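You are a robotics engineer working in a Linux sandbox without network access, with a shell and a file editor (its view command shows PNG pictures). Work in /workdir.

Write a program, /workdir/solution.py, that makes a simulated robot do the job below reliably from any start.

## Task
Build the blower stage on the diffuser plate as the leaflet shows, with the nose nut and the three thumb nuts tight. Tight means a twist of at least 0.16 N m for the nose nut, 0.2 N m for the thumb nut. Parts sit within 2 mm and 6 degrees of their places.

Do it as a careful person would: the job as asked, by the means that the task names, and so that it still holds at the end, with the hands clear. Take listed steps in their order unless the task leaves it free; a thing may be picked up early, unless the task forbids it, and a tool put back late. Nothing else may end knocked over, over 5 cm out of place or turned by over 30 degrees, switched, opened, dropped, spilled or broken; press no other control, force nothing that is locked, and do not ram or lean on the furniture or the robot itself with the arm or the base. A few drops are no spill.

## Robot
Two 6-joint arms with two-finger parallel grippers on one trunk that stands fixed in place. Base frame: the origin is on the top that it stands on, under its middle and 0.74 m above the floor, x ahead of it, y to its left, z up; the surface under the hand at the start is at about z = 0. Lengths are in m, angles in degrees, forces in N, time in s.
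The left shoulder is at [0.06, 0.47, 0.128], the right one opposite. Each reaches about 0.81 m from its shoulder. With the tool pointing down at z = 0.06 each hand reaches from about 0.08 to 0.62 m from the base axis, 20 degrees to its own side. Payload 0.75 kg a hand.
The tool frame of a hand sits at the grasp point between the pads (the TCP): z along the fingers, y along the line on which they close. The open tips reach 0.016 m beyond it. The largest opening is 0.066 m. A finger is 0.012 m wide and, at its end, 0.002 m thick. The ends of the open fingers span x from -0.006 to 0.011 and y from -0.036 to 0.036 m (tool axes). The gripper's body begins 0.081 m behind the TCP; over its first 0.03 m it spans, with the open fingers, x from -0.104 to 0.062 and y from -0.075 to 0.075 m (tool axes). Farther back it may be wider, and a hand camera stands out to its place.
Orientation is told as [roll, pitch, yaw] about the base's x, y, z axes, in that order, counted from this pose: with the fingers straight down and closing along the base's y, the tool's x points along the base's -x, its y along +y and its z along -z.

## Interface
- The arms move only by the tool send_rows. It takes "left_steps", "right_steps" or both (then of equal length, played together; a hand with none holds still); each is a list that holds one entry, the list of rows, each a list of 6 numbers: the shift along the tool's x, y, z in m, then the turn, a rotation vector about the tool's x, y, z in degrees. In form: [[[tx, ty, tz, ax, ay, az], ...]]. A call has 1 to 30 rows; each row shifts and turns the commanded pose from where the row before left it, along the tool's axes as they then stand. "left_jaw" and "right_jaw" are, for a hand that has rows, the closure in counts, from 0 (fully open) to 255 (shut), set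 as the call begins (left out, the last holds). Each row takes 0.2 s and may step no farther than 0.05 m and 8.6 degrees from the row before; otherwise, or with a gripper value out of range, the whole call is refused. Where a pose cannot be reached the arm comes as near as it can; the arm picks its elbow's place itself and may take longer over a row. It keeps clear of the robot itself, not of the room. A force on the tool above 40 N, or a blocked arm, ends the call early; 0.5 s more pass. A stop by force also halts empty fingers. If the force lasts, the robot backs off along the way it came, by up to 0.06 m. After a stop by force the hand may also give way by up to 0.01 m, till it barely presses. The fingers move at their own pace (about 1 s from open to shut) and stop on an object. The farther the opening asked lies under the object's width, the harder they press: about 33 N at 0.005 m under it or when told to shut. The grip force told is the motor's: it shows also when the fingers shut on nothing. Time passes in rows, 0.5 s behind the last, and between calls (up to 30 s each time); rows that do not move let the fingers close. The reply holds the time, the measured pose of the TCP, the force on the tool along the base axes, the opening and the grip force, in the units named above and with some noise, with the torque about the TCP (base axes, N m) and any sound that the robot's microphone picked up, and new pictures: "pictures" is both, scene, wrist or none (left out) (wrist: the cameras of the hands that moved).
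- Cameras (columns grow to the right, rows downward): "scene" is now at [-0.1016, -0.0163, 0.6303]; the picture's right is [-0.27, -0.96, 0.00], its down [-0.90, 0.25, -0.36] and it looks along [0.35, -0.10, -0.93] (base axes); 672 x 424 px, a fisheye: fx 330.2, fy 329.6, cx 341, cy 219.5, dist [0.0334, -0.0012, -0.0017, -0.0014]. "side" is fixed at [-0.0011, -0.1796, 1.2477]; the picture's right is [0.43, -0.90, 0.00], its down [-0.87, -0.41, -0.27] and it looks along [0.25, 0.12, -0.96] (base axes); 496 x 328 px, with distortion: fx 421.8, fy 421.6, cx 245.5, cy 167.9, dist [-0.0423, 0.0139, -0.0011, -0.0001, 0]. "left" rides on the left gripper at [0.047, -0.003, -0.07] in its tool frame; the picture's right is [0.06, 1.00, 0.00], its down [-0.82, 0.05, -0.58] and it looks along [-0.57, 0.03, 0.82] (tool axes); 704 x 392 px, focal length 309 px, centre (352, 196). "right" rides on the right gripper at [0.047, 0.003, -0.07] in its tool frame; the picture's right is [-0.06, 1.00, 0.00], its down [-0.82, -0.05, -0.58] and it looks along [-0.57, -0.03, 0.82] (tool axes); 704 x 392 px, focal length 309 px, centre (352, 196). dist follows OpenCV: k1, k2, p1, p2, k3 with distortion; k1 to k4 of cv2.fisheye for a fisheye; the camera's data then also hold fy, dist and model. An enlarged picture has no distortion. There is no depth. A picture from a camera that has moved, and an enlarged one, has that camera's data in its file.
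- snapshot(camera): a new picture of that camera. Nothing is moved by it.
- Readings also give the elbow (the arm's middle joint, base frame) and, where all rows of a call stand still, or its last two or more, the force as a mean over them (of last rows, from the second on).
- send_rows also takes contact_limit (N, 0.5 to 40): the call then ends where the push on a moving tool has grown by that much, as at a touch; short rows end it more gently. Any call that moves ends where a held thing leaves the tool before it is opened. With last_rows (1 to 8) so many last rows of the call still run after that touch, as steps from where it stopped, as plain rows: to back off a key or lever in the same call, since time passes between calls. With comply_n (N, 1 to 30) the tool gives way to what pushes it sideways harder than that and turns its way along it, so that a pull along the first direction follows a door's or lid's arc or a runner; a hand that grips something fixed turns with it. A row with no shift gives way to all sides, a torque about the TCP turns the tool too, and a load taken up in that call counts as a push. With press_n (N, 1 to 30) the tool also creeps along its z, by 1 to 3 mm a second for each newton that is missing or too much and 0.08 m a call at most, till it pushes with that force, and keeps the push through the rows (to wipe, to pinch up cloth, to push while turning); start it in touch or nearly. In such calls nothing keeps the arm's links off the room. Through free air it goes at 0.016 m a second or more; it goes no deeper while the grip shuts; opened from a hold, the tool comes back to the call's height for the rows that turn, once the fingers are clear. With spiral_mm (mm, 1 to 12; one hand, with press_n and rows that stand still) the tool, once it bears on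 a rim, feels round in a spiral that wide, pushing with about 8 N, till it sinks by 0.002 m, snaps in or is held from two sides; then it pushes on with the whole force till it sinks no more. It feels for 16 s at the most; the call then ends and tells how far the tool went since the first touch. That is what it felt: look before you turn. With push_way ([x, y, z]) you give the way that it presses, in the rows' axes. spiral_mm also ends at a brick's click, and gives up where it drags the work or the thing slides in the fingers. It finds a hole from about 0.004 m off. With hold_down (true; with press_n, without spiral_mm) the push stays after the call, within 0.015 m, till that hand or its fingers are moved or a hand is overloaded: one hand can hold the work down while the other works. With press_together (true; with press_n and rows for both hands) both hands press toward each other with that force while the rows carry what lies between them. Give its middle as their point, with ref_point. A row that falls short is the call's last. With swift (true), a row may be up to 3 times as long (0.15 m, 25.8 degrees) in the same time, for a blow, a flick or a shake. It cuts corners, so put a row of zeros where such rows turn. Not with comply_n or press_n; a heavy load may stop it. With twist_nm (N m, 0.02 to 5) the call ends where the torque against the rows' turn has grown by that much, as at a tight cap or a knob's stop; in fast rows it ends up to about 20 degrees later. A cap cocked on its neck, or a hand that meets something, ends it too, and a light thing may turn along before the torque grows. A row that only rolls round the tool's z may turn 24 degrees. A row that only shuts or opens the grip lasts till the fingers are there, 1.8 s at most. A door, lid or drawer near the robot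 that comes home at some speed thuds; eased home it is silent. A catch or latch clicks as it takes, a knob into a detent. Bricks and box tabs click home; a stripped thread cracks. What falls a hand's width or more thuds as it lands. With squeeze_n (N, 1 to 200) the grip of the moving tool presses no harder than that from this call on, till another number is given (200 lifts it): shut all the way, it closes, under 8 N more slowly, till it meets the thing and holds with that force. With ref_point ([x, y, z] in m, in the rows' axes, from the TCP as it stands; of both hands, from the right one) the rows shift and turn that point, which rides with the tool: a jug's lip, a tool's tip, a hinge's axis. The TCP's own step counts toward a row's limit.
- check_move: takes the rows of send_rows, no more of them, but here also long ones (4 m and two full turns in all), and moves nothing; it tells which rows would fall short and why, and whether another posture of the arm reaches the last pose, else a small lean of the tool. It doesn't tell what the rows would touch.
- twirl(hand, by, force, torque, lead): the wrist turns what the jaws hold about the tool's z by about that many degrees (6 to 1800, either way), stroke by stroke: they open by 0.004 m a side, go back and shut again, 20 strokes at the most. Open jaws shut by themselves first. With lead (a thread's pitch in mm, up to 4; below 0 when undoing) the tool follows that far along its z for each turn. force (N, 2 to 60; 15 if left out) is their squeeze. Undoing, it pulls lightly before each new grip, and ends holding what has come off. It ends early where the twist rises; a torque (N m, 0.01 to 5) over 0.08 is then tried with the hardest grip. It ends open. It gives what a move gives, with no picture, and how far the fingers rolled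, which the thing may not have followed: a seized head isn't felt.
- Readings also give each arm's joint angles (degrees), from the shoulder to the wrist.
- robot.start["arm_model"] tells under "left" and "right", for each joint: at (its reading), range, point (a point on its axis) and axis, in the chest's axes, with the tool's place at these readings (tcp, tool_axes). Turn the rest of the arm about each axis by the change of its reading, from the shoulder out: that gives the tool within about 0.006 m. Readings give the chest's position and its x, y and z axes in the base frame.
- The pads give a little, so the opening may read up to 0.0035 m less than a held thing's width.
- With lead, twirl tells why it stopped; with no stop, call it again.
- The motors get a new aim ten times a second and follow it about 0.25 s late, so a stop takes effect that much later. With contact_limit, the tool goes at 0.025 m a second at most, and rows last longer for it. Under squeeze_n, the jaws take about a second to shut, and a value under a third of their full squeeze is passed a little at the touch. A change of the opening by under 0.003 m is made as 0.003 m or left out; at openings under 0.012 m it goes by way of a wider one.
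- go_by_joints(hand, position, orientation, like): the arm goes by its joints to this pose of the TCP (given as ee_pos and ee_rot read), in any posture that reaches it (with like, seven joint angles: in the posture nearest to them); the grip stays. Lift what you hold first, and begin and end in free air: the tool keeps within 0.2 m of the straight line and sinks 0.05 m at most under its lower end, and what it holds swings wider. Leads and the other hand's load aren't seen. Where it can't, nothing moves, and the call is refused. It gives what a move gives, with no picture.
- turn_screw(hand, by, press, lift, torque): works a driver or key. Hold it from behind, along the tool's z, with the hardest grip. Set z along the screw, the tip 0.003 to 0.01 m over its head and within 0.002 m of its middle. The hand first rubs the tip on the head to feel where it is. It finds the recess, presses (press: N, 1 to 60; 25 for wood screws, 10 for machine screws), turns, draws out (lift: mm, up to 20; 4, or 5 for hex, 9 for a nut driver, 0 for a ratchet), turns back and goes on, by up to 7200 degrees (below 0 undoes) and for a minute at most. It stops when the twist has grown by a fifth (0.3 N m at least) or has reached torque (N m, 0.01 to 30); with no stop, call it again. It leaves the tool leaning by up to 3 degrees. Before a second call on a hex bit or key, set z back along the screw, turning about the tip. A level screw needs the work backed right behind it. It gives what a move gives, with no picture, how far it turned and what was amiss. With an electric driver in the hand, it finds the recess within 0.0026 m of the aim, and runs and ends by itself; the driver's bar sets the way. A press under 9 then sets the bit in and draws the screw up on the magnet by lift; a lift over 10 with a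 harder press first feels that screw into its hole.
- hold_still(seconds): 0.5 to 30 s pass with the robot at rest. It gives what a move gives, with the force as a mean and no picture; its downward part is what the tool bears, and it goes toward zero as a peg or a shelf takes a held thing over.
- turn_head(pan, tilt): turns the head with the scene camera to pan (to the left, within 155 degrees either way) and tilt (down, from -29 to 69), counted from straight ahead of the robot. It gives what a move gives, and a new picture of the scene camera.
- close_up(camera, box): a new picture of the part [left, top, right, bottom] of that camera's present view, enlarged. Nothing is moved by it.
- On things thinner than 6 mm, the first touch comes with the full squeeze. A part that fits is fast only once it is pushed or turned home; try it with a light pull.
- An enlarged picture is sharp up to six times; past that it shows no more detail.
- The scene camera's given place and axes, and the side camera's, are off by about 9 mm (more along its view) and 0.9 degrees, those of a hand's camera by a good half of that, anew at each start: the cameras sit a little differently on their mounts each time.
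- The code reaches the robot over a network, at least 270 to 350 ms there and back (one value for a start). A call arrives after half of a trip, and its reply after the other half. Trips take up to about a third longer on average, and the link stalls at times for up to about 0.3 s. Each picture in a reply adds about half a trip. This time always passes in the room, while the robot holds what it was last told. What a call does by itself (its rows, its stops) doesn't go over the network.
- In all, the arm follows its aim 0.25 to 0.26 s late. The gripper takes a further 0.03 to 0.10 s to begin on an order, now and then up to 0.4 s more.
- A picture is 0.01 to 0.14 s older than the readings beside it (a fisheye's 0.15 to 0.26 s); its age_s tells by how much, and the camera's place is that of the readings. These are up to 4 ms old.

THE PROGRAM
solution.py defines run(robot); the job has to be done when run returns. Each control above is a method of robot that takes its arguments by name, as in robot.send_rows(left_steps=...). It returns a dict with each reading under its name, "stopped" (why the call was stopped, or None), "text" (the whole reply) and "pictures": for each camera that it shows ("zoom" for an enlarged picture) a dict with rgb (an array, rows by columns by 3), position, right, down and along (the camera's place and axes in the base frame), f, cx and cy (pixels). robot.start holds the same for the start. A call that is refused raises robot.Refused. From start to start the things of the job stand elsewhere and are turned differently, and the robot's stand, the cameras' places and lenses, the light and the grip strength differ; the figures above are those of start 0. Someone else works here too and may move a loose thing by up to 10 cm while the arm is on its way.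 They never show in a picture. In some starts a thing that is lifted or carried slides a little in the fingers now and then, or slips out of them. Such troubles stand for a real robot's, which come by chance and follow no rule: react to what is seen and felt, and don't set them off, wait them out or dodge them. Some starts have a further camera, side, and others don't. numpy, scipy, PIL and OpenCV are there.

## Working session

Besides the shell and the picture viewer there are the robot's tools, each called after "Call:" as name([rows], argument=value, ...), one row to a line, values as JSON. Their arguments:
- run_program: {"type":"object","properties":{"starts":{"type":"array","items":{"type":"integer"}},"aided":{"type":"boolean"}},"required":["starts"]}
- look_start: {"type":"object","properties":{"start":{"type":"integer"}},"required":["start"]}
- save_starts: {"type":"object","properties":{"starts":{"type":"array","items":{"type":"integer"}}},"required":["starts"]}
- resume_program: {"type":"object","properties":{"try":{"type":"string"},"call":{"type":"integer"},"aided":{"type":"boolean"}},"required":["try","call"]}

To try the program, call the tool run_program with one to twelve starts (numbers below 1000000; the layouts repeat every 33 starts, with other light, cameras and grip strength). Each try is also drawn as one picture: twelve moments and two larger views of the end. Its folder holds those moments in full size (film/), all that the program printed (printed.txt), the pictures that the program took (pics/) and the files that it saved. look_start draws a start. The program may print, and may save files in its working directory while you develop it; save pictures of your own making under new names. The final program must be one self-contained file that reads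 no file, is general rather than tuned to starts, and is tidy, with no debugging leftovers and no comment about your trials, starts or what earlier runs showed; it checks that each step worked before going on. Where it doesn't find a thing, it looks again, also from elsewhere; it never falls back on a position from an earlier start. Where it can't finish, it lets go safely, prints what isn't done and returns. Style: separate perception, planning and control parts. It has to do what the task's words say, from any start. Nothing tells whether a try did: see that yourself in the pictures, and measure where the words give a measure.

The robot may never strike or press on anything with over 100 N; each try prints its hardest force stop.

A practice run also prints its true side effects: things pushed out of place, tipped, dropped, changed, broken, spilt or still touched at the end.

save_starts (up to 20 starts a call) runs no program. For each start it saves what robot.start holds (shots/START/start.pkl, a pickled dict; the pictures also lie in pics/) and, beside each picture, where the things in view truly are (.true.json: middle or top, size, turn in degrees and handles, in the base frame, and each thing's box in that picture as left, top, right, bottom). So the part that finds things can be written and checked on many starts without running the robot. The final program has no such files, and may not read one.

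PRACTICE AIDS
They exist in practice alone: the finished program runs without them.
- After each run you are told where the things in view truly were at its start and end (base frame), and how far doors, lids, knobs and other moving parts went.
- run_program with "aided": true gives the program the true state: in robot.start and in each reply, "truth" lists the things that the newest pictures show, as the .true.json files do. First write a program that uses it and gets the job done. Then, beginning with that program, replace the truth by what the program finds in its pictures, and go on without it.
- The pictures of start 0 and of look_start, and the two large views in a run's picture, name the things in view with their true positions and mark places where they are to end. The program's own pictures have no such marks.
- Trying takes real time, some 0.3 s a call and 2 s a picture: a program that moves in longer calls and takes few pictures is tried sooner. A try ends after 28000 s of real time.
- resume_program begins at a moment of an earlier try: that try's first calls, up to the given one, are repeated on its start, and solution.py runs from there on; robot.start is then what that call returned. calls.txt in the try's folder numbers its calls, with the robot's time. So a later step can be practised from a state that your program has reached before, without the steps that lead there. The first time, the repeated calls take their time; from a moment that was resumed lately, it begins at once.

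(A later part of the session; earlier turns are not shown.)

```bash
cd /workdir; cat src/j_job.py
```

```text
# ======================================================================================
# Control: the job.
# ======================================================================================

def is_tight(kind, twists):
    """Whether a nut has borne clearly more than its twist: by much at one reading, or by less at several."""
    return sum(max(0, twist - kind.thread[1] - 0.03) for twist in twists) > 0.11


class Eyes:
    """Takes the pictures, and keeps the map and the arms' models up to date with them."""

    def __init__(self, robot, arms):
        self.robot, self.arms, self.bench = robot, arms, None

    def find_bench(self):
        """Finds the plate, the mat and the leaflet with the head's camera."""
        for attempt, (pan, tilt) in enumerate([(0, 62), (12, 68), (-12, 55), (0, 48), (25, 60), (-25, 66)] * 2):
            picture = self.robot.turn_head(pan=pan, tilt=tilt)["pictures"]["scene"]
            view = View(picture, told_camera(picture))
            plate = search_plate(view, [0.3, 0], 0.25, 18 * DEG)
            middle = np.clip(view.project(raised(plate, PLATE_TOP)[:3, 3]), 80, view.size - 81).astype(int)
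            box = np.r_[middle - 80, middle + 80].tolist()
            picture = self.robot.close_up(camera="scene", box=box)["pictures"]["zoom"]
            close = View(picture, inverse(plate) @ told_camera(picture))
            if fit_camera(close, 16) is None:
                continue
            base = close.camera @ inverse(told_camera(picture))
            view.camera = base @ view.camera
            mat, leaflet = find_mat(view), find_leaflet(view, 0.04 if attempt < 6 else 0.15)
            if mat is not None and leaflet is not None:
                level = inverse(pose(rot_z(-yaw_of(base)), inverse(base)[:3, 3] * [1, 1, 0]))
                self.bench = Bench(level, mat, leaflet)
                return self.bench
        raise Trouble("the plate, the mat or the leaflet was not found")

    def hand_in(self, arm, view, load=None):
        """What the hand and its load cover."""
        tool = arm.model.tool(view.joints)
        return fingers(tool, arm.opening) + (Part(load[0], tool @ load[1]).bodies() if load else [])

    def sight_plate(self, arm, view, load=None):
        """Improves the arm's model by a picture that shows the plate. Tells whether it did."""
        known = len(arm.model.sightings)
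        blockers = self.hand_in(arm, view, load) + [body for part in self.bench.seated for body in part.bodies()]
        if known < 3:
            view.camera = inverse(search_plate(view, [0, 0], 0.05, 10 * DEG)) @ view.camera
        covariance = fit_camera(view, 16 if known < 4 else 11, blockers)
        if covariance is not None:
            arm.model.learn(view.joints, view.camera, covariance)
        view.camera = arm.model.camera(view.joints)
        return covariance is not None

    def close_up(self, arm, corners, margin):
        """An enlarged picture of the part of the hand camera's view that holds these pixels."""
        size = np.array(HAND_CAMERA["rgb"].shape[1::-1])
        low, high = corners.min(0) - margin, corners.max(0) + margin
        half = np.clip(((high - low) / size).max(), 0.2, 1) * size / 2
        middle = np.clip((low + high) / 2, half, size - half)
        return arm.view(np.r_[middle - half, middle + half])

    def close_up_of(self, arm, kind, frame):
        view = View(HAND_CAMERA, arm.model.camera(arm.joints))
        return self.close_up(arm, view.project(transform(frame, kind.shape.hull)), 22)

    def scan(self, arm, view):
        """Enters what a picture shows in the map. Gives a mask of the pixels that are accounted for."""
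        hand = self.hand_in(arm, view)
        doubts, clear = self.bench.update(view, hand)
        for patch in sorted(doubts, key=lambda patch: -patch.detail)[:10]:
            if not self.bench.explains(view, patch):
                self.bench.update(self.close_up(arm, patch.box.reshape(2, 2), 16), hand)
        return clear | self.bench.mask_of_parts(view)

    def confirm(self, arm, view, part):
        """Checks that a part still lies where the map has it, and sharpens its pose."""
        self.scan(arm, view)
        if part not in self.bench.loose:
            raise Trouble(f"the {part.kind.name} is no longer where it was", part.middle)
        shape, order, hand = part.kind.shape, holds(part.kind, part.frame)[1], self.hand_in(arm, view)
        hidden = view.covered(hand, 3)
        fit = max((refit_resting(view, shape, part.frame, hidden, span, 0 if order > 3 else 8 * DEG)
                   for span in (5 * MM, 13 * MM)), key=lambda fit: fit.share)
        rivals = self.bench.other_rests(view, hand, part)
        if order == 1:
            rivals.append(refit_resting(view, shape, swivelled(shape, part.frame, math.pi), hidden, 9 * MM, 8 * DEG))
        if rivals := [rival for rival in rivals if rival.share > max(0.4, fit.share + 0.1)]:
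            part.frame = max(rivals, key=lambda rival: rival.share).frame
            raise Trouble(f"the {part.kind.name} lies otherwise than it seemed")
        if part.kind is SHROUD and abs(turn := lug_turn(view, fit.frame, hidden)) > 5 * DEG:
            part.frame = fit.frame @ pose(rot_z(turn))
            raise Trouble(f"the {part.kind.name} is turned otherwise than it seemed")
        if fit.share < 0.3:
            self.bench.loose.remove(part)
            raise Trouble(f"the {part.kind.name} was not made out from close by", part.middle)
        part.frame = pose(part.frame[:3, :3], fit.frame[:3, 3]) if order > 3 else fit.frame

    def measure_held(self, arm, kind, held):
        """Where the part sits in the hand."""
        view = self.close_up_of(arm, kind, arm.tool @ held)
        tool = arm.model.tool(view.joints)
        fit = fit_held(view, kind, tool, arm.opening, tool @ held)
        if fit.share < 0.25:
            raise Trouble(f"the {kind.name} was not made out in the fingers")
        return inverse(tool) @ fit.frame

    def look_at_seat(self, arm, view, part):
        """How clearly a part shows in its place, as a share of its edges."""
        hidden = view.covered(self.hand_in(arm, view), 3)
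        fit = refit_resting(view, part.kind.showing, part.frame, hidden, 2 * MM)
        if part.kind is SHROUD and abs(lug_turn(view, part.frame, hidden)) > 5 * DEG:
            return 0.0
        return fit.share * (np.linalg.norm(fit.frame[:3, 3] - part.frame[:3, 3]) < 2 * MM)


class Job:
    """Builds the stage, one move after another."""

    OFFSETS = np.array([(0, 0, 0), (0, 0, 0), (-1, 0, 0), (0.5, 1, 0), (0.5, -1, 0), (0, 0, 0)]) * MM

    def __init__(self, robot):
        self.arms = {side: Arm(robot, side) for side in ("left", "right")}
        self.eyes = Eyes(robot, self.arms)
        self.bench = self.busy = self.load = self.hint = self.slack = None
        self.shunned, self.searches, self.turns = [], 0, 0

    @property
    def models(self):
        return {side: arm.model for side, arm in self.arms.items()}

    def free_way(self, arm, goal):
        cloud = self.load and transform(self.load[1], np.vstack(self.load[0].shape.tiers))
        return find_path(Relief(self.bench), arm.model, arm.joints, goal, round(arm.opening, 3), cloud)

    def path(self, arm, goal):
        path = self.free_way(arm, goal)
        if path is None:
            raise Trouble(f"no free way was found for the {arm.side} arm")
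        return path

    def travel(self, arm, goal, **options):
        arm.follow(self.path(arm, goal), 0.03 if self.load else 0.04, **options)

    def look_from(self, arm, goal):
        self.travel(arm, goal, pictures="wrist")
        return arm.last_view()

    def views(self, side, postures):
        """Takes a picture, with the fingers wide open, from each of these postures that there is a free way to."""
        for joints in postures:
            arm = self.call(side)
            arm.open_wide()
            if self.free_way(arm, joints) is not None:
                yield self.look_from(arm, joints)

    def call(self, side):
        """Parks the arm that is out, unless it is the one that is called for."""
        if self.busy not in (None, side):
            self.travel(self.arms[self.busy], self.arms[self.busy].parking, rest=0)
        self.busy = side
        return self.arms.get(side)

    # ---- Finding out where things are

    def get_bearings(self):
        for arm in self.arms.values():
            if not any(arm.anchor(arm.parking) for _ in range(3)):
                raise Trouble(f"the {arm.side} arm could not be drawn back")
        self.bench = self.eyes.find_bench()
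        for side, arm in self.arms.items():
            arm.model = ArmModel(side, self.bench.base @ arm.shoulder)
            postures = postures_round(Relief(self.bench), arm.model, UP * PLATE_TOP, 12)
            postures[1:7] = sorted(postures[1:7], key=lambda joints: joints[5])
            for view in self.views(side, postures):
                if self.eyes.sight_plate(arm, view) and len(arm.model.sightings) >= 7:
                    break
            if len(arm.model.sightings) < 4:
                raise Trouble(f"the {side} hand's camera did not make out the plate")
        left, right = (model.base[:3, 3] * [1, 1, 0] for model in self.models.values())
        middle = pose(rot_z(math.atan2(right[0] - left[0], left[1] - right[1])), (left + right) / 2)
        self.bench.base = middle @ pose(None, -self.arms["left"].shoulder[:3, 3] * [1, 0, 0])

    def search(self, kinds, looks):
        """Looks over the mat till there is a part for each free seat of these kinds."""
        survey = None
        for _ in range(looks):
            if not any(self.bench.lacks(kind) for kind in kinds):
                return
            if survey is None:
                survey = Survey(self.bench, self.models, self.hint, 7 * self.searches)
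                self.searches += 1
            side, joints = survey.next_look(self.busy)
            for view in self.views(side, [joints]):
                survey.note(view, self.arms[side].tool, self.eyes.scan(self.arms[side], view))

    def find_stray(self, kind):
        """Looks from many sides at the place where a part went astray. Gives the lump that it makes, or None."""
        relief, looks = Relief(self.bench), []
        place = self.hint * [1, 1, 0] + UP * min(relief.height(self.hint, Relief.WIDE), PLATE_TOP)
        for side in sorted(self.arms, key=lambda side: side != self.busy):
            for view in self.views(side, postures_round(relief, self.models[side], place, 5)):
                looks.append((view, self.eyes.hand_in(self.arms[side], view)))
        return locate_stray(self.bench, relief, kind, place, looks)

    # ---- Moving parts

    def pick(self, arm, move):
        part, kind = move.part, move.part.kind

        def stance():
            fit = fit_hand(Relief(self.bench, part), grasp(kind, part.frame, move.spin, move.lean), move.width,
                           () if move.seats else nudges_for(kind, move.width))
            if fit is None:
                raise Trouble(f"there is no room for the fingers at the {kind.name}")
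            return raised(fit[0], -DIP * kind.rough), fit[1]

        planned = grasp(kind, part.frame, move.spin, move.lean)
        tool, opening = stance()
        depth = max(body[:, 2].max() for body in part.bodies()) - transform(tool, TIPS)[2]
        approach = withdrawn(arm.model, arm.reach(tool), depth + 25 * MM)
        arm.jaws(opening)
        if self.bench.room_from_robot(tool, opening) < 40 * MM:
            if not arm.can_follow(self.path(arm, approach) + [arm.reach(raised(tool, -2 * MM))]):
                self.shunned.append((arm.side, planned, np.inf))
                return
        self.shunned.append((arm.side, planned, 3.0))
        view = self.look_from(arm, approach)
        if not kind.rough:
            self.eyes.confirm(arm, view, part)
        tool, narrower = stance()
        arm.affirm()
        if narrower < opening:
            arm.jaws(narrower)
        for _ in range(3):
            arm.slide(raised(tool, 4 * MM), rest=0)
            arm.line_up(np.eye(4), tool, 1 * MM)
            miss = arm.sink(np.eye(4), tool[2, 3], 1.2 * MM, 4) - tool[2, 3]
            if miss > 3 * MM + DIP * kind.rough:
                raise Trouble(f"a finger landed on something at the {kind.name}")
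            if miss > -2.5 * MM:
                break
        arm.jaws(0)
        if not (2.5 * MM if kind.rough else move.width - 5 * MM) < arm.opening < move.width + 2.5 * MM:
            raise Trouble(f"the fingers missed the {kind.name}", part.middle)
        if kind.rough and arm.holds_fast():
            raise Trouble(f"the fingers took hold of something fixed beside the {kind.name}", part.middle)
        held = inverse(arm.tool) @ part.frame
        held[1, 3] -= transform(held, UP * kind.tips)[1] - 0.3 * MM
        self.bench.loose.remove(part)
        self.load = kind, held
        self.shunned.pop()
        arm.follow([above(arm.model, arm.joints, 25 * MM)], 0.015, rest=0)

    def let_go(self, arm, width, **options):
        """Opens the fingers a little, with the arm at rest, and draws them back."""
        self.load = None
        fit = fit_hand(Relief(self.bench), arm.tool, width)
        arm.jaws(fit[1] if fit else width + 8 * MM)
        arm.follow([withdrawn(arm.model, arm.joints, 45 * MM)], 0.015, **options)

    def set_down(self, arm, goal, tool):
        """Sets the part in the hand down on the mat, with the hand in the attitude of a given pose."""
        kind, held = self.load
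        middle = UP * kind.shape.height / 2
        tool = shifted(tool, transform(goal, middle) - transform(tool @ held, middle))
        tool = raised(tool, -transform(tool @ held, kind.shape.hull)[:, 2].min())
        self.travel(arm, backed(arm.model, arm.reach(tool), 15 * MM), rest=0)
        arm.affirm()
        arm.sink(np.eye(4), tool[2, 3] - 2 * MM, 1 * MM, 3)
        part = Part(kind, kind.at_rest(arm.tool @ held))
        self.let_go(arm, arm.opening + 2 * MM, rest=0)
        if kind.rough:
            self.hint = part.middle
        else:
            self.bench.enter(part)

    def unload(self, arm):
        """Sets the part in the hand down wherever that is easiest."""
        goal, tool = Planner(self.bench, self.models, self.shunned).unloading(arm.side, *self.load)
        self.shunned.append((arm.side, tool, 20.0))
        self.set_down(arm, goal, tool)
        self.shunned.pop()

    def retrieve(self, lump):
        """Brings a lump onto the mat."""
        self.hint = lump.middle
        self.bench.loose.append(lump)
        try:
            if move := Planner(self.bench, self.models, self.shunned).retrieval(lump):
                self.pick(self.call(move.side), move)
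        finally:
            self.bench.loose = [part for part in self.bench.loose if part is not lump]
        if self.load:
            self.unload(self.arms[self.busy])

    def hover(self, arm, seat):
        """The posture that holds the part in line with its seat, above the first rim that it has to pass."""
        kind, held = self.load
        return backed(arm.model, arm.reach(raised(seat, kind.entries[0] - seat[2, 3]) @ inverse(held)), 19 * MM)

    def back_off(self, arm):
        kind, held = self.load
        arm.follow([backed(arm.model, arm.joints, kind.entries[0] + 17 * MM - (arm.tool @ held)[2, 3])], rest=1)

    def pass_rim(self, arm, seat, top, offset):
        """Feeds the part in the hand past a rim at some height, feeling round if it lands on it. Tells if it is in."""
        kind, held = self.load
        depth = min(top - seat[2, 3] - kind.travel, 5.5 * MM)
        aim = shifted(seat, offset + UP * (top - seat[2, 3] - MM))
        arm.affirm()
        arm.sink(held, top + 6 * MM, 1.5 * MM, 3)
        arm.line_up(held, shifted(aim, -OUTWARD_CREEP * heading(bearing(arm.model, aim[:3, 3]))), 0.45 * MM)
        landed = arm.sink(held, top - 5.5 * MM, 1.5 * MM, 3) > top - 0.7 * depth
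        if landed:
            arm.spiral(held, aim)
            arm.sink(held, top - 6.5 * MM, 1.5 * MM, 4)
        if kind is not VANE and (landed or depth < 5 * MM):
            self.load = kind, self.eyes.measure_held(arm, kind, held)
        frame = arm.tool @ self.load[1]
        highest = frame[2, 3] + 0.6 * kind.shape.radius * math.sin(tilt_of(inverse(seat) @ frame))
        return highest < top - 0.55 * depth and np.linalg.norm(frame[:2, 3] - seat[:2, 3]) < 2.8 * MM

    def enter(self, arm, seat):
        """Brings the part in the hand onto whatever it has to slide over or into."""
        kind, relief = self.load[0], Relief(self.bench)
        for offset in self.OFFSETS:
            self.load = kind, self.eyes.measure_held(arm, *self.load)
            if not relief.admits(raised(seat @ inverse(self.load[1]), 4 * MM), round(arm.opening, 3), Relief.TIGHT):
                raise Trouble(f"the {kind.name} has shifted too far in the fingers")
            if abs(self.hover(arm, seat) - arm.joints).max() > 2 * DEG:
                arm.follow([self.hover(arm, seat)], rest=0)
            if all(self.pass_rim(arm, seat, top, offset) for top in kind.entries):
                return
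            self.back_off(arm)
        raise Trouble(f"the {kind.name} did not go in")

    def lower(self, arm, seat):
        """Lowers a part that has entered onto its seat, by short stages. Where it binds, the hand eases off."""
        kind, held = self.load
        for _ in range(14):
            left = (arm.tool @ held)[2, 3] - seat[2, 3]
            if left < 9 * MM:
                break
            goal = raised(seat, max(left - 13 * MM, 4 * MM))
            arm.slide(goal @ inverse(held), 4.5 * MM, rest=0)
            if (arm.tool @ held)[2, 3] > goal[2, 3] + 8 * MM:
                arm.slide(raised(seat, left + 3 * MM) @ inverse(held), 4.5 * MM, rest=0)
                arm.line_up(held, raised(seat, (arm.tool @ held)[2, 3] - seat[2, 3]), 0.45 * MM)
                arm.sink(held, goal[2, 3], 1.5 * MM, 5)
        if arm.sink(held, seat[2, 3] - 3 * MM, 1 * MM, 4) > seat[2, 3] + 3 * MM:
            raise Trouble(f"the {kind.name} stuck on its way down")

    def insert(self, arm, seat):
        (kind, held), part = self.load, Part(self.load[0], seat)
        if kind.thread:
            attitude = stance_at(arm.model, kind, seat[:3, 3])[:3, :3]
            seat = pose(attitude @ rot_z(yaw_of(held)) @ np.diag([1, -1, -1]), seat[:3, 3])
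        self.eyes.sight_plate(arm, self.look_from(arm, self.hover(arm, seat)), self.load)
        if kind.thread:
            self.start_thread(arm, seat, part)
            self.screw(arm)
        else:
            self.enter(arm, seat)
            self.lower(arm, seat)
            self.bench.seated.append(part)
            self.leave(arm, part)

    def leave(self, arm, part):
        """Lets go of a part and checks that it stays in its seat. One that doesn't is looked for there first."""
        self.let_go(arm, part.kind.width, pictures="wrist")
        enough = 0.48 if part.kind in (VANE, SEAL) else 0.25
        if self.eyes.look_at_seat(arm, arm.last_view(), part) < enough and not self.inspect(arm, part, enough):
            self.bench.seated.remove(part)
            self.bench.tumbled.add(part.kind)
            if not part.kind.thread:
                self.bench.enter(Part(part.kind, raised(part.frame, 2 * MM)))
            raise Trouble(f"the {part.kind.name} is not in its seat", part.middle)

    def inspect(self, arm, part, enough):
        """Looks at a part's place from other sides. Tells whether the part shows well enough from one of them."""
        relief = Relief(self.bench)
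        for turn, lean in ((0, 0), (70, 0), (-70, 0), (0, -25), (130, 0)):
            joints = looking_at(arm.model, part.middle, 0.19, turn * DEG, lean * DEG, -0.2)
            if joints is not None and in_free_air(relief, arm.model, joints, 0.025) and self.free_way(arm, joints):
                self.travel(arm, joints)
                if self.eyes.look_at_seat(arm, self.eyes.close_up_of(arm, part.kind, part.frame), part) >= enough:
                    return True
        return False

    # ---- Nuts

    def start_thread(self, arm, seat, nut):
        """Presses the nut in the hand onto its thread and gives it the first stroke, till it has caught."""
        kind, start = nut.kind, seat[2, 3] + nut.kind.travel
        for _ in range(4):
            self.enter(arm, seat)
            if arm.sink(self.load[1], start - 4 * MM, 0, 5) < start + 5 * MM:
                load, self.load = self.load, None
                self.slack, self.turns = nut, THREAD_TURNS - STROKE / math.pi
                self.bench.seated.append(nut)
                arm.roll(0, STROKE)
                if arm.holds_fast():
                    return
                self.bench.seated.remove(nut)
                self.load, self.slack = load, None
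                arm.roll(0, -STROKE)
            self.back_off(arm)
        raise Trouble(f"the {kind.name} did not catch its thread")

    def on_thread(self):
        """The nut that is not tight yet, where it stands now."""
        return Part(self.slack.kind, raised(self.slack.frame, self.turns * self.slack.kind.thread[0]))

    def regrip(self, arm, kind, place):
        """Opens the fingers, winds the hand back, and brings it round a nut with its axis on the nut's."""
        stance, held = stance_at(arm.model, kind, place), coaxial(kind)

        def astray():
            sunk = (arm.tool @ held)[2, 3] < place[2] - 2.5 * MM
            return sunk or arm.tool[:3, 2] @ stance[:3, 2] < math.cos(2.5 * DEG)

        arm.roll(kind.width + 9 * MM, -STROKE)
        for _ in range(3):
            if astray():
                over = backed(arm.model, arm.reach(stance), 8 * MM)
                arm.follow([above(arm.model, arm.joints, 10 * MM), over], rest=0)
                arm.affirm()
            arm.sink(held, place[2], 1.2 * MM, 3)
            frame = arm.tool @ held
            arm.line_up(held, pose(frame[:3, :3], [*place[:2], frame[2, 3]]), 0.6 * MM)
            if not astray() and (arm.tool @ held)[2, 3] < place[2] + 3 * MM:
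                return

    def feel_round(self, arm, kind, place, twists):
        """Turns a nut by short steps and notes the twist after each, till it is tight or the fingers creep off it."""
        while arm.joints[5] < STROKE - 16 * DEG and not is_tight(kind, twists):
            bearing_on = sum(twist > 0.09 for twist in twists[-6:]) > 0
            arm.roll(0, arm.joints[5] + (6 if bearing_on else 16) * DEG)
            twists.append(arm.twist)
            if not -0.5 * MM < transform(inverse(arm.tool), place)[0] < 6 * MM:
                return

    def screw(self, arm):
        """Runs the nut that has caught down its thread by whole strokes, and feels its way through the last turn."""
        nut, kind, twists = self.slack, self.slack.kind, []
        for _ in range(12):
            place = self.on_thread().frame[:3, 3]
            self.regrip(arm, kind, place)
            if self.turns > STROKE / math.pi + 0.5:
                self.turns -= STROKE / math.pi
                arm.roll(0, STROKE)
            else:
                self.feel_round(arm, kind, place, twists)
                self.turns = max(0, self.turns - (arm.joints[5] + STROKE) / (2 * math.pi))
            if abs(arm.opening - kind.width) > 4 * MM:
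                raise Trouble(f"the fingers came off the {kind.name}")
            if is_tight(kind, twists):
                self.slack = None
                return self.leave(arm, nut)
        raise Trouble(f"the {kind.name} did not get tight")

    def screw_on(self, arm):
        """Goes back to the nut that is not tight yet, if it is still on its thread."""
        nut = self.on_thread()
        if not self.inspect(arm, nut, 0.25):
            self.bench.seated.remove(self.slack)
            self.bench.tumbled.add(nut.kind)
            self.slack = None
            raise Trouble(f"the {nut.kind.name} has come off its thread", nut.middle)
        stance = arm.reach(stance_at(arm.model, nut.kind, nut.frame[:3, 3]))
        arm.jaws(nut.kind.width + 12 * MM)
        self.travel(arm, backed(arm.model, stance, 8 * MM), rest=0)
        arm.affirm()
        self.screw(arm)

    # ---- The course of the work

    def carry_out(self, move):
        arm = self.call(move.side)
        self.pick(arm, move)
        if self.load is None:
            return
        self.shunned.append((arm.side, move.put, 4.0))
        if move.seats:
            self.insert(arm, move.goal)
        else:
            if not move.part.upright:
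                self.load = self.load[0], self.eyes.measure_held(arm, *self.load)
            self.set_down(arm, move.goal, move.put)
        self.shunned.pop()

    def recover(self, trouble):
        """Gets the hand clear after a trouble, with nothing in it. What can't be lifted is let go the next time."""
        arm = self.arms[self.busy]
        self.hint = self.hint if trouble.place is None else trouble.place
        if self.load:
            arm.jaws(0)
        if self.load and arm.opening < 2.5 * MM:
            self.bench.tumbled.add(self.load[0])
            self.load, self.hint = None, arm.tool[:3, 3]
        if self.load:
            load, self.load = self.load, None
            arm.follow([above(arm.model, arm.joints, 25 * MM)], 0.015, rest=0)
            self.load = load
            self.unload(arm)
        elif Relief(self.bench).gap(transform(arm.tool, finger_cloud(round(arm.opening, 3))), Relief.WIDE) < 20 * MM:
            self.let_go(arm, max(arm.opening, self.slack.kind.width if self.slack else 0) + 2 * MM, rest=0)

    def track_down(self, kind):
        """Looks for a part near the place where it went astray: on the mat, and then on whatever else is there."""
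        for _ in range(4):
            self.search([kind], 8)
            if not self.bench.lacks(kind) or not (lump := self.find_stray(kind)):
                break
            self.retrieve(lump)
        self.hint = None

    def next_move(self, kind):
        """Plans a move, after a look round if a part has gone astray.

        Failing that, the parts are searched for afresh, and one that no usual hold fits is fetched as a lump.
        """
        if self.hint is not None:
            self.track_down(kind)
        for looks in (0, 40, 40):
            self.search(KINDS, looks)
            if move := Planner(self.bench, self.models, self.shunned).plan(kind):
                return move
            self.bench.tumbled.add(kind)
            self.bench.drop_surplus()
            for part in self.bench.loose_ones(kind):
                self.bench.loose.remove(part)
                if looks:
                    self.retrieve(lump_of(kind, part.frame))
        return None

    def fit_all(self, kind):
        """Fills the seats of a kind, and gets over the troubles on the way."""
        trouble, patience = None, 8 + 2 * len(kind.seats)
        for _ in range(10 + 12 * len(kind.seats)):
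            try:
                if trouble:
                    self.recover(trouble)
                    trouble = None
                if not self.searches:
                    self.search(KINDS, 40)
                if self.slack:
                    self.screw_on(self.arms[self.busy])
                if not self.bench.free_seats(kind):
                    return
                if not (move := self.next_move(kind)):
                    break
                self.carry_out(move)
            except Trouble as error:
                trouble, patience = error, patience - 1
                if patience < 0:
                    raise
        raise Trouble(f"no {kind.name} was found that can be brought to its seat")

    def build(self):
        self.get_bearings()
        for kind in KINDS:
            self.fit_all(kind)

    def clear_away(self):
        """Sets down whatever is held, and parks the arm that is out."""
        trouble = Trouble("the work is over")
        for _ in range(4):
            try:
                if self.busy:
                    self.recover(trouble)
                self.call(None)
                return
            except Exception as error:
                trouble = Trouble(str(error))
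        print(f"The {self.busy} arm was not parked: {trouble}.")

    def left_to_do(self):
        counts = [(len(self.bench.free_seats(kind) if self.bench else kind.seats), kind.name) for kind in KINDS]
        return ([f"fit {count} x {name}" for count, name in counts if count]
                + ([f"tighten the last {self.slack.kind.name}"] if self.slack else []))


def run(robot):
    job = Job(robot)
    try:
        job.build()
    except Exception as error:
        print(f"The work was stopped: {error}.")
    job.clear_away()
    missing = job.left_to_do()
    print(f"Still to be done: {', '.join(missing)}." if missing else "The stage is built and its nuts are tight.")
```

```bash
cd /workdir; cat src/h_ctrl.py
```

```text
# ======================================================================================
# Control: one arm, moved by its joints and corrected by its readings.
# ======================================================================================

ROW_SHIFT, ROW_TURN = 0.045, 8.0 * DEG
SHOULDER, WRIST = [1], [3, 4, 5]
SHOULDER_STIFFNESS = 300.0
OUTWARD_CREEP = 0.6 * MM


def trail(joints, ways):
    """How far the soft joints stand from their command after moving these ways (-1, 0 or 1)."""
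    wrist = arm_frames(joints)[1]
    reach, forearm = math.hypot(wrist[0], wrist[1]), math.sin(joints[1] + joints[2])
    sag = np.array([0, 2.7 * reach, 0.48 * forearm, 0, 0, 0])
    friction = np.array([0.15, 0.15 + 2.0 * reach, 0.7, 0.22, 0.22, 0.22])
    return np.radians(sag - ways * friction)


class Arm:
    """Moves one arm. Poses that go in and out are true poses in the plate's frame."""

    def __init__(self, robot, side):
        self.robot, self.side = robot, side
        start = robot.start
        self.signs = np.array([-1, 1, 1, -1, 1, -1]) if side == "left" else np.ones(6)
        self.shoulder = pose(None, np.add(start["chest position"], start["arm_model"][side]["point"][1]))
        self.model = ArmModel(side, self.shoulder)
        self.parking = backward(tool_down([0.19, 0.03 if side == "left" else -0.03, 0.12], 0))
        self.mounts = []
        self._note(start)
        self.aim = forward(self.joints)

    def _note(self, reply):
        angles = Rotation.from_euler("xyz", reply[self.side + "_ee_rot"], degrees=True)
        told = pose(angles.as_matrix() @ FINGERS_DOWN, reply[self.side + "_ee_pos"])
        joints = backward(inverse(self.shoulder) @ told)
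        if joints is None:
            joints = np.radians(np.delete(reply[self.side + "_joint angles"], 2)) * self.signs
        self.joints, self.opening, self.reply = joints, reply[self.side + "_opening"], reply
        if self.side in reply.get("pictures", {}):
            seat = inverse(told) @ told_camera(reply["pictures"][self.side])
            self.mounts.append(step_between(self.model.rough_mount, seat))

    @property
    def tool(self):
        return self.model.tool(self.joints)

    def anchor(self, joints):
        """Sets the command to a known posture. Tells whether the robot took it."""
        told = self.shoulder @ forward(joints)
        angles = Rotation.from_matrix(told[:3, :3] @ FINGERS_DOWN).as_euler("xyz", degrees=True)
        try:
            self._note(self.robot.go_by_joints(hand=self.side, position=told[:3, 3].tolist(),
                                               orientation=angles.tolist(),
                                               like=np.insert(np.degrees(joints * self.signs), 2, 0).tolist()))
        except self.robot.Refused:
            return False
        self.aim = forward(self.joints if self.reply["stopped"] else joints)
        return not self.reply["stopped"]

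    def affirm(self):
        """Sets the command anew to what it is meant to be, since it drifts in long moves."""
        self.anchor(backward(self.aim))

    def _send(self, rows, **options):
        """Sends rows. A call that ends early leaves the command unknown, so it is then set anew."""
        try:
            self._note(self.robot.send_rows(**{self.side + "_steps": [rows]}, **options))
            reason = self.reply["stopped"] or ("it fell short" if "out of reach" in self.reply["text"] else None)
        except self.robot.Refused as refusal:
            reason = str(refusal)
        if reason:
            self._note(self.robot.hold_still(seconds=0.5))
            self.aim = forward(self.joints)
            any(self.anchor(backed(self.model, self.resting(), rise)) for rise in (0, 0.004, 0.015))
            raise Trouble(f"the {self.side} arm was stopped: {reason}")

    def command(self, commands, rest=2, pictures=None, **options):
        """Sends joint commands, one a row, and rows that stand still after them."""
        rows = []
        for joints in commands:
            goal = forward(joints)
            while True:
                step = step_between(self.aim, goal)
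                pieces = math.ceil(max(np.linalg.norm(step[:3]) / ROW_SHIFT,
                                       np.linalg.norm(step[3:]) / ROW_TURN, 1))
                row = np.r_[(step[:3] / pieces).round(4), (step[3:] / pieces / DEG).round(2)]
                self.aim = nudged(self.aim, np.r_[row[:3], row[3:] * DEG])
                rows.append(row.tolist())
                if pieces == 1:
                    break
        rows += [[0.0] * 6] * rest
        while rows:
            chunk, rows = rows[:30], rows[30:]
            self._send(chunk, **options, **({"pictures": pictures} if pictures and not rows else {}))

    def follow(self, waypoints, pace=0.04, pause=True, **options):
        """Goes through joint waypoints, at so many metres a row, leading the joints by their trail."""
        commands, here = [], self.joints
        lead = here - backward(self.aim)
        for there in waypoints:
            commands += commands[-1:] if pause else []
            step = step_between(forward(here), forward(there))
            count = math.ceil(max(np.linalg.norm(step[:3]) / pace, abs(there - here).max() / (7 * DEG), 1))
            before = here
            for row in range(1, count + 1):
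                joints = blend(here, there, row / count)
                moving = abs(joints - before) > 0.03 * DEG / count
                lead = np.where(moving, trail(joints, np.sign(joints - before)), lead)
                commands.append(joints - lead)
                before = joints
            here = there
        self.command(commands, **options)

    def can_follow(self, waypoints):
        """Whether the robot would let the arm go through these joint waypoints."""
        stops = [self.joints, *waypoints]
        poses = [self.aim] + [forward(blend(a, b, (k + 1) / (28 // len(waypoints))))
                              for a, b in zip(stops, stops[1:]) for k in range(28 // len(waypoints))]
        rows = [(step_between(a, b) / [1, 1, 1, DEG, DEG, DEG]).tolist() for a, b in zip(poses, poses[1:])]
        return "fall short" not in self.robot.check_move(**{self.side + "_steps": [rows]})["text"]

    def reach(self, tool):
        joints = self.model.joints(tool)
        if joints is None:
            raise Trouble(f"a pose is out of the {self.side} arm's reach")
        return joints

    def lever(self):
        """How far the tool stands out from the shoulder."""
        return np.linalg.norm(forward(self.joints)[:2, 3])

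    def resting(self):
        """The command at which no joint is driven against its friction."""
        return self.joints - trail(self.joints, np.zeros(6))

    def relax(self):
        self.command([self.resting()], rest=0)

    def solve(self, held, goal, free):
        """Changes the free joints so as to bring a held frame to the goal's place and heading."""
        def miss(joints):
            frame = self.model.tool(joints) @ held
            turn = rotvec(frame[:3, :3] @ goal[:3, :3].T)[2]
            return np.r_[frame[:3, 3] - goal[:3, 3], turn * 20 * MM][[2] if free == SHOULDER else slice(4)]

        joints = self.joints.copy()
        for _ in range(3):
            errors = miss(joints)
            slopes = np.stack([(miss(joints + step) - errors) / 1e-5 for step in np.eye(6)[free] * 1e-5], 1)
            joints[free] -= np.linalg.lstsq(slopes, errors, rcond=None)[0]
        return joints

    def line_up(self, held, goal, tolerance):
        """Trims the wrist till the shoulder alone would bring a held frame to the goal."""
        limits = np.array([1, 1, 4]) * tolerance / HAND
        command, lead = self.resting(), np.full(3, 0.12 * DEG)
        for _ in range(12):
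            before = self.joints[3:]
            errors = self.solve(held, goal, SHOULDER + WRIST)[3:] - before
            off = abs(errors) > limits
            if not off.any():
                return
            if abs(errors).max() > 8 * DEG:
                raise Trouble(f"the {self.side} arm is not where it was sent")
            command[3:] = before + off * (errors + np.sign(errors) * lead)
            self.command([command], rest=0)
            lead = np.where(off & (abs(self.joints[3:] - before) < 0.1 * DEG), lead + 0.08 * DEG, 0.12 * DEG)

    def sink(self, held, height, slack, force):
        """Lowers a held frame by the shoulder alone, to within some slack of a height or till it bears a force.

        Gives the height reached.
        """
        command, overdrive = self.resting(), -np.inf
        limit = force * self.lever() / SHOULDER_STIFFNESS
        for attempt in range(12):
            frame = self.tool @ held
            if frame[2, 3] < height + slack or overdrive > limit:
                break
            edge = trail(self.joints, np.ones(6))[1]
            wanted = self.solve(held, raised(frame, height - frame[2, 3]), SHOULDER)[1] - edge
            first = command.copy()
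            first[1] = max(command[1], self.joints[1] - edge)
            command[1] = wanted if attempt == 0 else first[1] + np.clip(wanted - first[1], 0.17 * DEG, 0.35 * DEG)
            count = max(1, math.ceil((command[1] - first[1]) / (0.65 * DEG)))
            self.command([first + (command - first) * (row + 1) / count for row in range(count)], rest=0)
            overdrive = command[1] - (self.joints[1] - edge)
        return (self.tool @ held)[2, 3]

    def spiral(self, held, goal):
        """Circles a held frame round the goal by the wrist, ever closer, while the shoulder keeps up its push."""
        command = backward(self.aim)
        level = raised(goal, (self.tool @ held)[2, 3] - goal[2, 3])
        command[3:5] = self.solve(held, level, SHOULDER + WRIST)[3:5]
        radii = np.radians([0.5, *np.linspace(0.9, 0.3, 27), 0])
        self.command([command + np.r_[0, 0, 0, radius * heading(38 * DEG * row)] for row, radius in enumerate(radii)],
                     rest=0)

    def holds_fast(self):
        """Tells by a light pull whether what the fingers hold is fast."""
        self.relax()
        height, command = self.tool[2, 3], self.resting()
        command[1] = self.joints[1] - trail(self.joints, -np.ones(6))[1] - 8 * self.lever() / SHOULDER_STIFFNESS
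        self.command([command], rest=1)
        rise = self.tool[2, 3] - height
        self.relax()
        return rise < 0.9 * MM

    def slide(self, goal, pace=0.015, **options):
        """Moves the tool along a straight line."""
        start = self.tool
        step = step_between(start, goal)
        count = max(1, math.ceil(np.linalg.norm(step[:3]) / 0.03))
        self.follow([self.reach(nudged(start, step * (k + 1) / count)) for k in range(count)], pace, False, **options)

    def _closure(self, opening):
        return {self.side + "_jaw": round(255 * (1 - np.clip(opening / FULL_OPENING, 0, 1)))}

    def jaws(self, opening, **options):
        self.command([], rest=1, **self._closure(opening), **options)

    def open_wide(self):
        if self.opening < FULL_OPENING - 3 * MM:
            self.jaws(FULL_OPENING)

    def roll(self, opening, angle, pace=22 * DEG, **options):
        """Sets the fingers, and then turns the last joint alone to an angle."""
        turn = angle - backward(self.aim)[5]
        count = max(1, math.ceil(abs(turn) / pace))
        row = round(turn / count / DEG, 2)
        self.aim = self.aim @ pose(rot_z(row * count * DEG))
        self._send([[0.0] * 6] + [[0.0] * 5 + [row]] * count, **self._closure(opening), **options)

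    @property
    def twist(self):
        """The torque with which the hand is turning something clockwise."""
        return -np.dot(self.reply[self.side + "_ft_torque"], forward(self.joints)[:3, 2])

    def view(self, box):
        """An enlarged picture of a part of the hand camera's view."""
        return self._view(self.robot.close_up(camera=self.side, box=[int(b) for b in box])["pictures"]["zoom"])

    def last_view(self):
        """The picture that came with the last move."""
        return self._view(self.reply["pictures"][self.side])

    def _view(self, picture):
        seat = nudged(self.model.rough_mount, np.mean(self.mounts, 0))
        joints = backward(inverse(self.shoulder) @ told_camera(picture) @ inverse(seat))
        view = View(picture, self.model.camera(self.joints if joints is None else joints))
        view.joints = self.joints if joints is None else joints
        return view
```

```bash
cd /workdir; cat dev/mkres.py; echo ------; cat dev/m_r.py; echo ------; cat dev/wrap.py; echo ------; cat dev/m_w.py; echo -----; cat dev/devlib.py; ls runs | tail -20
```

```text
# usage: mkres.py run call [stateindex] -> dev/res.py with RESUME
exec(open('/workdir/dev/kept.py').read())
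import base64
run,call=sys.argv[1],int(sys.argv[2]); S=states(run)
s=S[int(sys.argv[3])][1] if len(sys.argv)>3 else [x for t,x in S if x['call']<=call][-1]
for h in s['arms']:
    aim=None
    for i,(n,k,r) in enumerate(runlog(run)[:call+1]):
        if n=='go_by_joints' and k['hand']==h: aim=told({h+'_ee_pos':k['position'],h+'_ee_rot':k['orientation']},h)
        if n=='send_rows' and h+'_steps' in k:
            for row in k[h+'_steps'][0]: aim=nudged(aim,np.r_[row[:3],np.radians(row[3:])])
    if aim is not None: s['arms'][h]['aim']=aim
open('/workdir/dev/res.py','w').write(f"import base64\nRESUME = pickle.loads(base64.b64decode({base64.b64encode(pickle.dumps(s))!r}))\n")
print([(i,t,x['call']) for i,(t,x) in enumerate(S)], 'took', s['call'])
------
MAXTR = 8
def main(j):
    j.searches = 1; j.bench.tumbled |= set(KINDS[k] for k in TUMBLED); j.hint = HINT
    try:
        for kind in KINDS[:UPTO]: j.fit_all(kind)
    except Trouble as t: say('GIVEN UP', t); print(LINES[-1][:150])
    print(j.left_to_do())
------

# ---- dev logging wrappers
import time as _time
LINES = []
def say(*a):
    LINES.append(f"{ROBOT.clock():6.0f} #{len(ROBOT.log) - 1} " + ' '.join(str(x) for x in a))
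def rel(A, B): return (step_between(A, B) / ([MM] * 3 + [DEG] * 3)).round(1)
def _clock(s):
    for n, k, r in reversed(s.log):
        if isinstance(r, dict) and 'clock' in r: return r['clock']
Log.clock = _clock
def hook(cls, name, after=None, before=None):
    f = getattr(cls, name)
    def g(*a, **k):
        if before: before(*a, **k)
        r = f(*a, **k)
        if after: after(r, *a, **k)
        return r
    setattr(cls, name, g)
def ghook(name, after):
    f = globals()[name]
    def g(*a, **k):
        r = f(*a, **k); after(r, *a, **k); return r
    globals()[name] = g
def pstate(parts): return [(KINDS.index(p.kind), p.frame.copy(), 0) for p in parts if p.kind in KINDS]
def kidx(k): return [x.name for x in KINDS].index(k.name)
def state(j):
    return dict(base=j.bench.base, mat=j.bench.mat, leaflet=j.bench.leaflet, loose=pstate(j.bench.loose), seated=pstate(j.bench.seated), busy=j.busy,
                load=j.load and (kidx(j.load[0]), j.load[1]), call=len(ROBOT.log) - 1,
                arms={s: dict(rough=a.model.rough_base, unknowns=a.model.unknowns, sightings=list(a.model.sightings), mounts=list(a.mounts), aim=a.aim, shoulder=a.shoulder) for s, a in j.arms.items()})
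STATES = []
def checkpoint(j, tag): STATES.append((tag, state(j)))
def _kv(v, arm, picture):
    keep('view', v, side=arm.side, opening=arm.opening, call=len(ROBOT.log) - 1, tool=arm.model.tool(v.joints), state=len(STATES), loose=pstate(JOB.bench.loose), load=JOB.load and (kidx(JOB.load[0]), JOB.load[1])); v.k = KEPT[-1]
hook(Arm, '_view', _kv)
def _fit(tag):
    def f(r, view, kind, *a, **k):
        if hasattr(view, 'k'): view.k.setdefault('fits', []).append((tag, [i for i, x in enumerate(KINDS) if kind in (x, x.shape, x.showing)][0], r.frame, r.share))
        LAST[tag] = r
    return f
LAST = {}
ghook('refit_resting', _fit('rest')); ghook('fit_held', _fit('held'))
ghook('identify', lambda r, view, patch, hidden, t: say('  id', patch.colour, f'{patch.detail:.1f}', (patch.spot[:2] / MM).round(), r and (r.kind.name, round(tilt_of(r.frame) / DEG)), 'v', len(KEPT) - 1))
hook(Eyes, 'sight_plate', lambda r, e, arm, view, load=None: load and say('  sight', r, r and rel(arm.model.sightings[-1][1], LAST['c0'])[:3], r and rel(arm.model.sightings[-1][1], view.camera)[:3]), lambda e, arm, view, load=None: LAST.update(c0=view.camera))
hook(Eyes, 'confirm', lambda r, e, arm, view, part: say('  confirm', [round(float(f[3]), 2) for f in view.k['fits'][-3:]], rel(LAST['p0'], part.frame), 'v', len(KEPT) - 1), lambda e, arm, view, part: LAST.update(p0=part.frame))
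hook(Eyes, 'measure_held', lambda r, e, arm, kind, held: say('  held', round(LAST['held'].share, 2), rel(held, r), 'v', len(KEPT) - 1))
hook(Eyes, 'look_at_seat', lambda r, e, arm, view, part: say('  seated', round(r, 2), rel(part.frame, LAST['rest'].frame), 'v', len(KEPT) - 1))
hook(Job, 'regrip', None, lambda j, arm, kind, place: LAST.update(goal=pose(None, place)))
def _co(j, m):
    checkpoint(j, m.part.kind.name); say('MOVE', len(STATES) - 1, m.part.kind.name, m.side, 'lean', round(m.lean / DEG), 'spin', round(m.spin / DEG), 'w', round(m.width / MM), 'from', (m.part.frame[:2, 3] / MM).round(), 'to', (m.goal[:3, 3] / MM).round(), 'cost', round(m.cost, 1))
hook(Job, 'carry_out', None, _co)
hook(Arm, 'spiral', lambda r, arm, held, goal: say('  spiral', rel(LAST['goal'], arm.tool @ held)))
hook(Job, 'pass_rim', lambda r, j, arm, *a: r or say('  NOT IN', rel(LAST['goal'], arm.tool @ j.load[1])), lambda j, arm, seat, top, offset: LAST.update(goal=raised(seat, top - seat[2, 3])))
def _sink(r, arm, held, height, slack, force):
    if height < LAST.get('goal', np.eye(4))[2, 3] and JOB.load: say('  sink', LAST['s0'][:3], '->', rel(LAST['goal'], arm.tool @ held), 'aim', round((height - LAST['goal'][2, 3]) / MM, 1))
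hook(Arm, 'sink', _sink, lambda arm, held, *a: LAST.update(s0=rel(LAST.get('goal', np.eye(4)), arm.tool @ held)))
hook(Job, 'pick', lambda r, j, arm, m: say('  picked', j.load and round(arm.opening / MM, 1), j.load and round(j.load[1][2, 3] / MM - 15.5, 1), 'elbow', round(arm.joints[2] / DEG)))
hook(Job, 'search', lambda r, j, kinds, n: n and say('searched', n, [len(j.bench.loose_ones(k)) for k in KINDS]), lambda j, kinds, n: n and checkpoint(j, 'search'))
def _tr(j, t):
    if 'work is over' in str(t): return
    say('TROUBLE', t); print(LINES[-1][:130]); LAST['n'] = LAST.get('n', 0) + 1
    if LAST['n'] > globals().get('MAXTR', 99): raise SystemError('dev abort')
hook(Job, 'recover', None, _tr)
def dump():
    ROBOT.save(); pickle.dump(STATES, open('states.pkl', 'wb')); open('lines.txt', 'w').write('\n'.join(LINES) + '\n')
    for k in KEPT: k['rgb'] = cv2.imencode('.jpg', k['rgb'], [cv2.IMWRITE_JPEG_QUALITY, 97, cv2.IMWRITE_JPEG_SAMPLING_FACTOR, cv2.IMWRITE_JPEG_SAMPLING_FACTOR_444])[1]
    save_kept()
def restore(robot, S):
    r = robot.hold_still(seconds=0.5); robot.start = dict(r, pictures={}, arm_model={s: dict(point=[0, a['shoulder'][:3, 3] - r['chest position']]) for s, a in S['arms'].items()})
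    j = Job(robot); j.bench = j.eyes.bench = Bench(S['base'], S['mat'], S['leaflet']); j.busy = S['busy']; j.load = S['load'] and (KINDS[S['load'][0]], S['load'][1])
    j.bench.loose, j.bench.seated = ([Part(KINDS[k], f) for k, f, d in S[n]] for n in ('loose', 'seated'))
    for s, a in j.arms.items():
        A = S['arms'][s]; a.model = ArmModel(s, A['rough']); a.model._adopt(A['unknowns']); a.model.sightings = A['sightings']; a.mounts = A['mounts']; a.aim = A['aim']
    return j
final_run = run
def run(robot):
    global ROBOT, JOB
    ROBOT = Log(robot); t0 = _time.time()
    try:
        JOB = restore(ROBOT, RESUME) if 'RESUME' in globals() else Job(ROBOT)
        main(JOB)
    except Exception:
        import traceback; say(traceback.format_exc()); print(traceback.format_exc()[-600:])
    finally:
        print('clock', ROBOT.clock(), 'calls', len(ROBOT.log), 'pics', len(KEPT), 'real', round(_time.time() - t0), 'cpu', round(_time.process_time()), 'seated', JOB.bench and len(JOB.bench.seated)); dump()
def _roll(r, arm, opening, angle, *a, **k):
    rp = arm.reply; s = arm.side; p = transform(inverse(arm.tool), [*LAST['goal'][:2, 3], arm.tool[2, 3] - .015]) / MM
    snd = [l for l in rp['text'].split('\n') if not l.startswith(('left', 'right', 'chest', 'head', 'clock'))]
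    t = f"{arm.joints[5] / DEG:.0f}:{arm.twist:.2f}:{p[0]:.1f}" + (str(snd) if snd else '')
    if opening == 0 and LINES[-1].startswith('r') : LINES[-1] += ' ' + t
    elif opening == 0: LINES.append(f"r {rp['clock']:.0f} #{len(ROBOT.log) - 1} z{arm.tool[2, 3] / MM - 15.5:.1f} y{p[1]:.1f} tilt{180 - tilt_of(arm.tool) / DEG:.1f} el{arm.joints[2] / DEG:.0f} op{arm.opening / MM:.1f} {rp[s + '_grasp_force']}N " + t)
    else: LINES[-1] = ' ' + LINES[-1]
hook(Arm, 'roll', _roll)
hook(Arm, 'holds_fast', lambda r, a: say('  fast', r, [round(x[2][a.side + '_ee_pos'][2] / MM, 1) for x in ROBOT.log[-4:]]))
def _lump(r, j, kind):
    say('LUMP', kind.name, 'hint', (j.hint / MM).round(), r and ((r.frame[:3, 3] / MM).round(), 'yaw', round(yaw_of(r.frame) / DEG), 'size', (np.ptp(r.kind.shape.hull, axis=0) / MM).round(), 'tips', round(r.kind.tips / MM, 1)), 'v', LAST['v0'], len(KEPT), 'state', LAST['st'])
def _lump0(j, kind): checkpoint(j, 'stray'); STATES[-1][1].update(hint=j.hint, kind=KINDS.index(kind), v0=len(KEPT)); LAST.update(v0=len(KEPT), st=len(STATES) - 1)
hook(Job, 'find_stray', _lump, _lump0)
hook(Planner, 'retrieval', lambda m, p, part: say('RETRIEVAL', m and (m.side, 'lean', round(m.lean / DEG), 'spin', round(m.spin / DEG), 'w', round(m.width / MM), 'cost', round(m.cost, 1))))
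------
MAXTR = 12
def main(j):
    try: j.build()
    except Trouble as t: say('GIVEN UP', t); print(LINES[-1][:150])
    j.clear_away(); print(j.left_to_do())
-----

import pickle
np.set_printoptions(precision=3, suppress=True, linewidth=200)
class Log:
    def __init__(s, robot):
        s.r = robot; s.start = robot.start; s.Refused = robot.Refused; s.log = [('start', {}, s.strip(robot.start))]
    def strip(s, r):
        d = dict(r); d['pictures'] = {c: {k: v for k, v in p.items() if k != 'rgb'} for c, p in r.get('pictures', {}).items()}
        return d
    def __getattr__(s, name):
        def f(**k):
            r = getattr(s.r, name)(**k)
            s.log.append((name, k, s.strip(r)))
            return r
        return f
    def save(s): pickle.dump(s.log, open('log.pkl', 'wb'))
KEPT = []
def keep(tag, view, **more):
    KEPT.append(dict(tag=tag, rgb=view.rgb.astype(np.uint8), camera=view.camera, f=view.focal[0], fy=view.focal[1], cx=view.centre[0] + .5, cy=view.centre[1] + .5,
                     dist=view.fisheye, model=None if view.fisheye is None else 'fisheye', joints=getattr(view, 'joints', None), **more))
def save_kept(): pickle.dump(KEPT, open('kept.pkl', 'wb'))
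043_start120
043_start121
043_start122
043_start123
043_start124
043_start125
044_start115
045_start67
046_start126
046_start127
046_start128
046_start129
046_start130
046_start131
046_start132
046_start133
046_start134
046_start135
046_start136
046_start137
```

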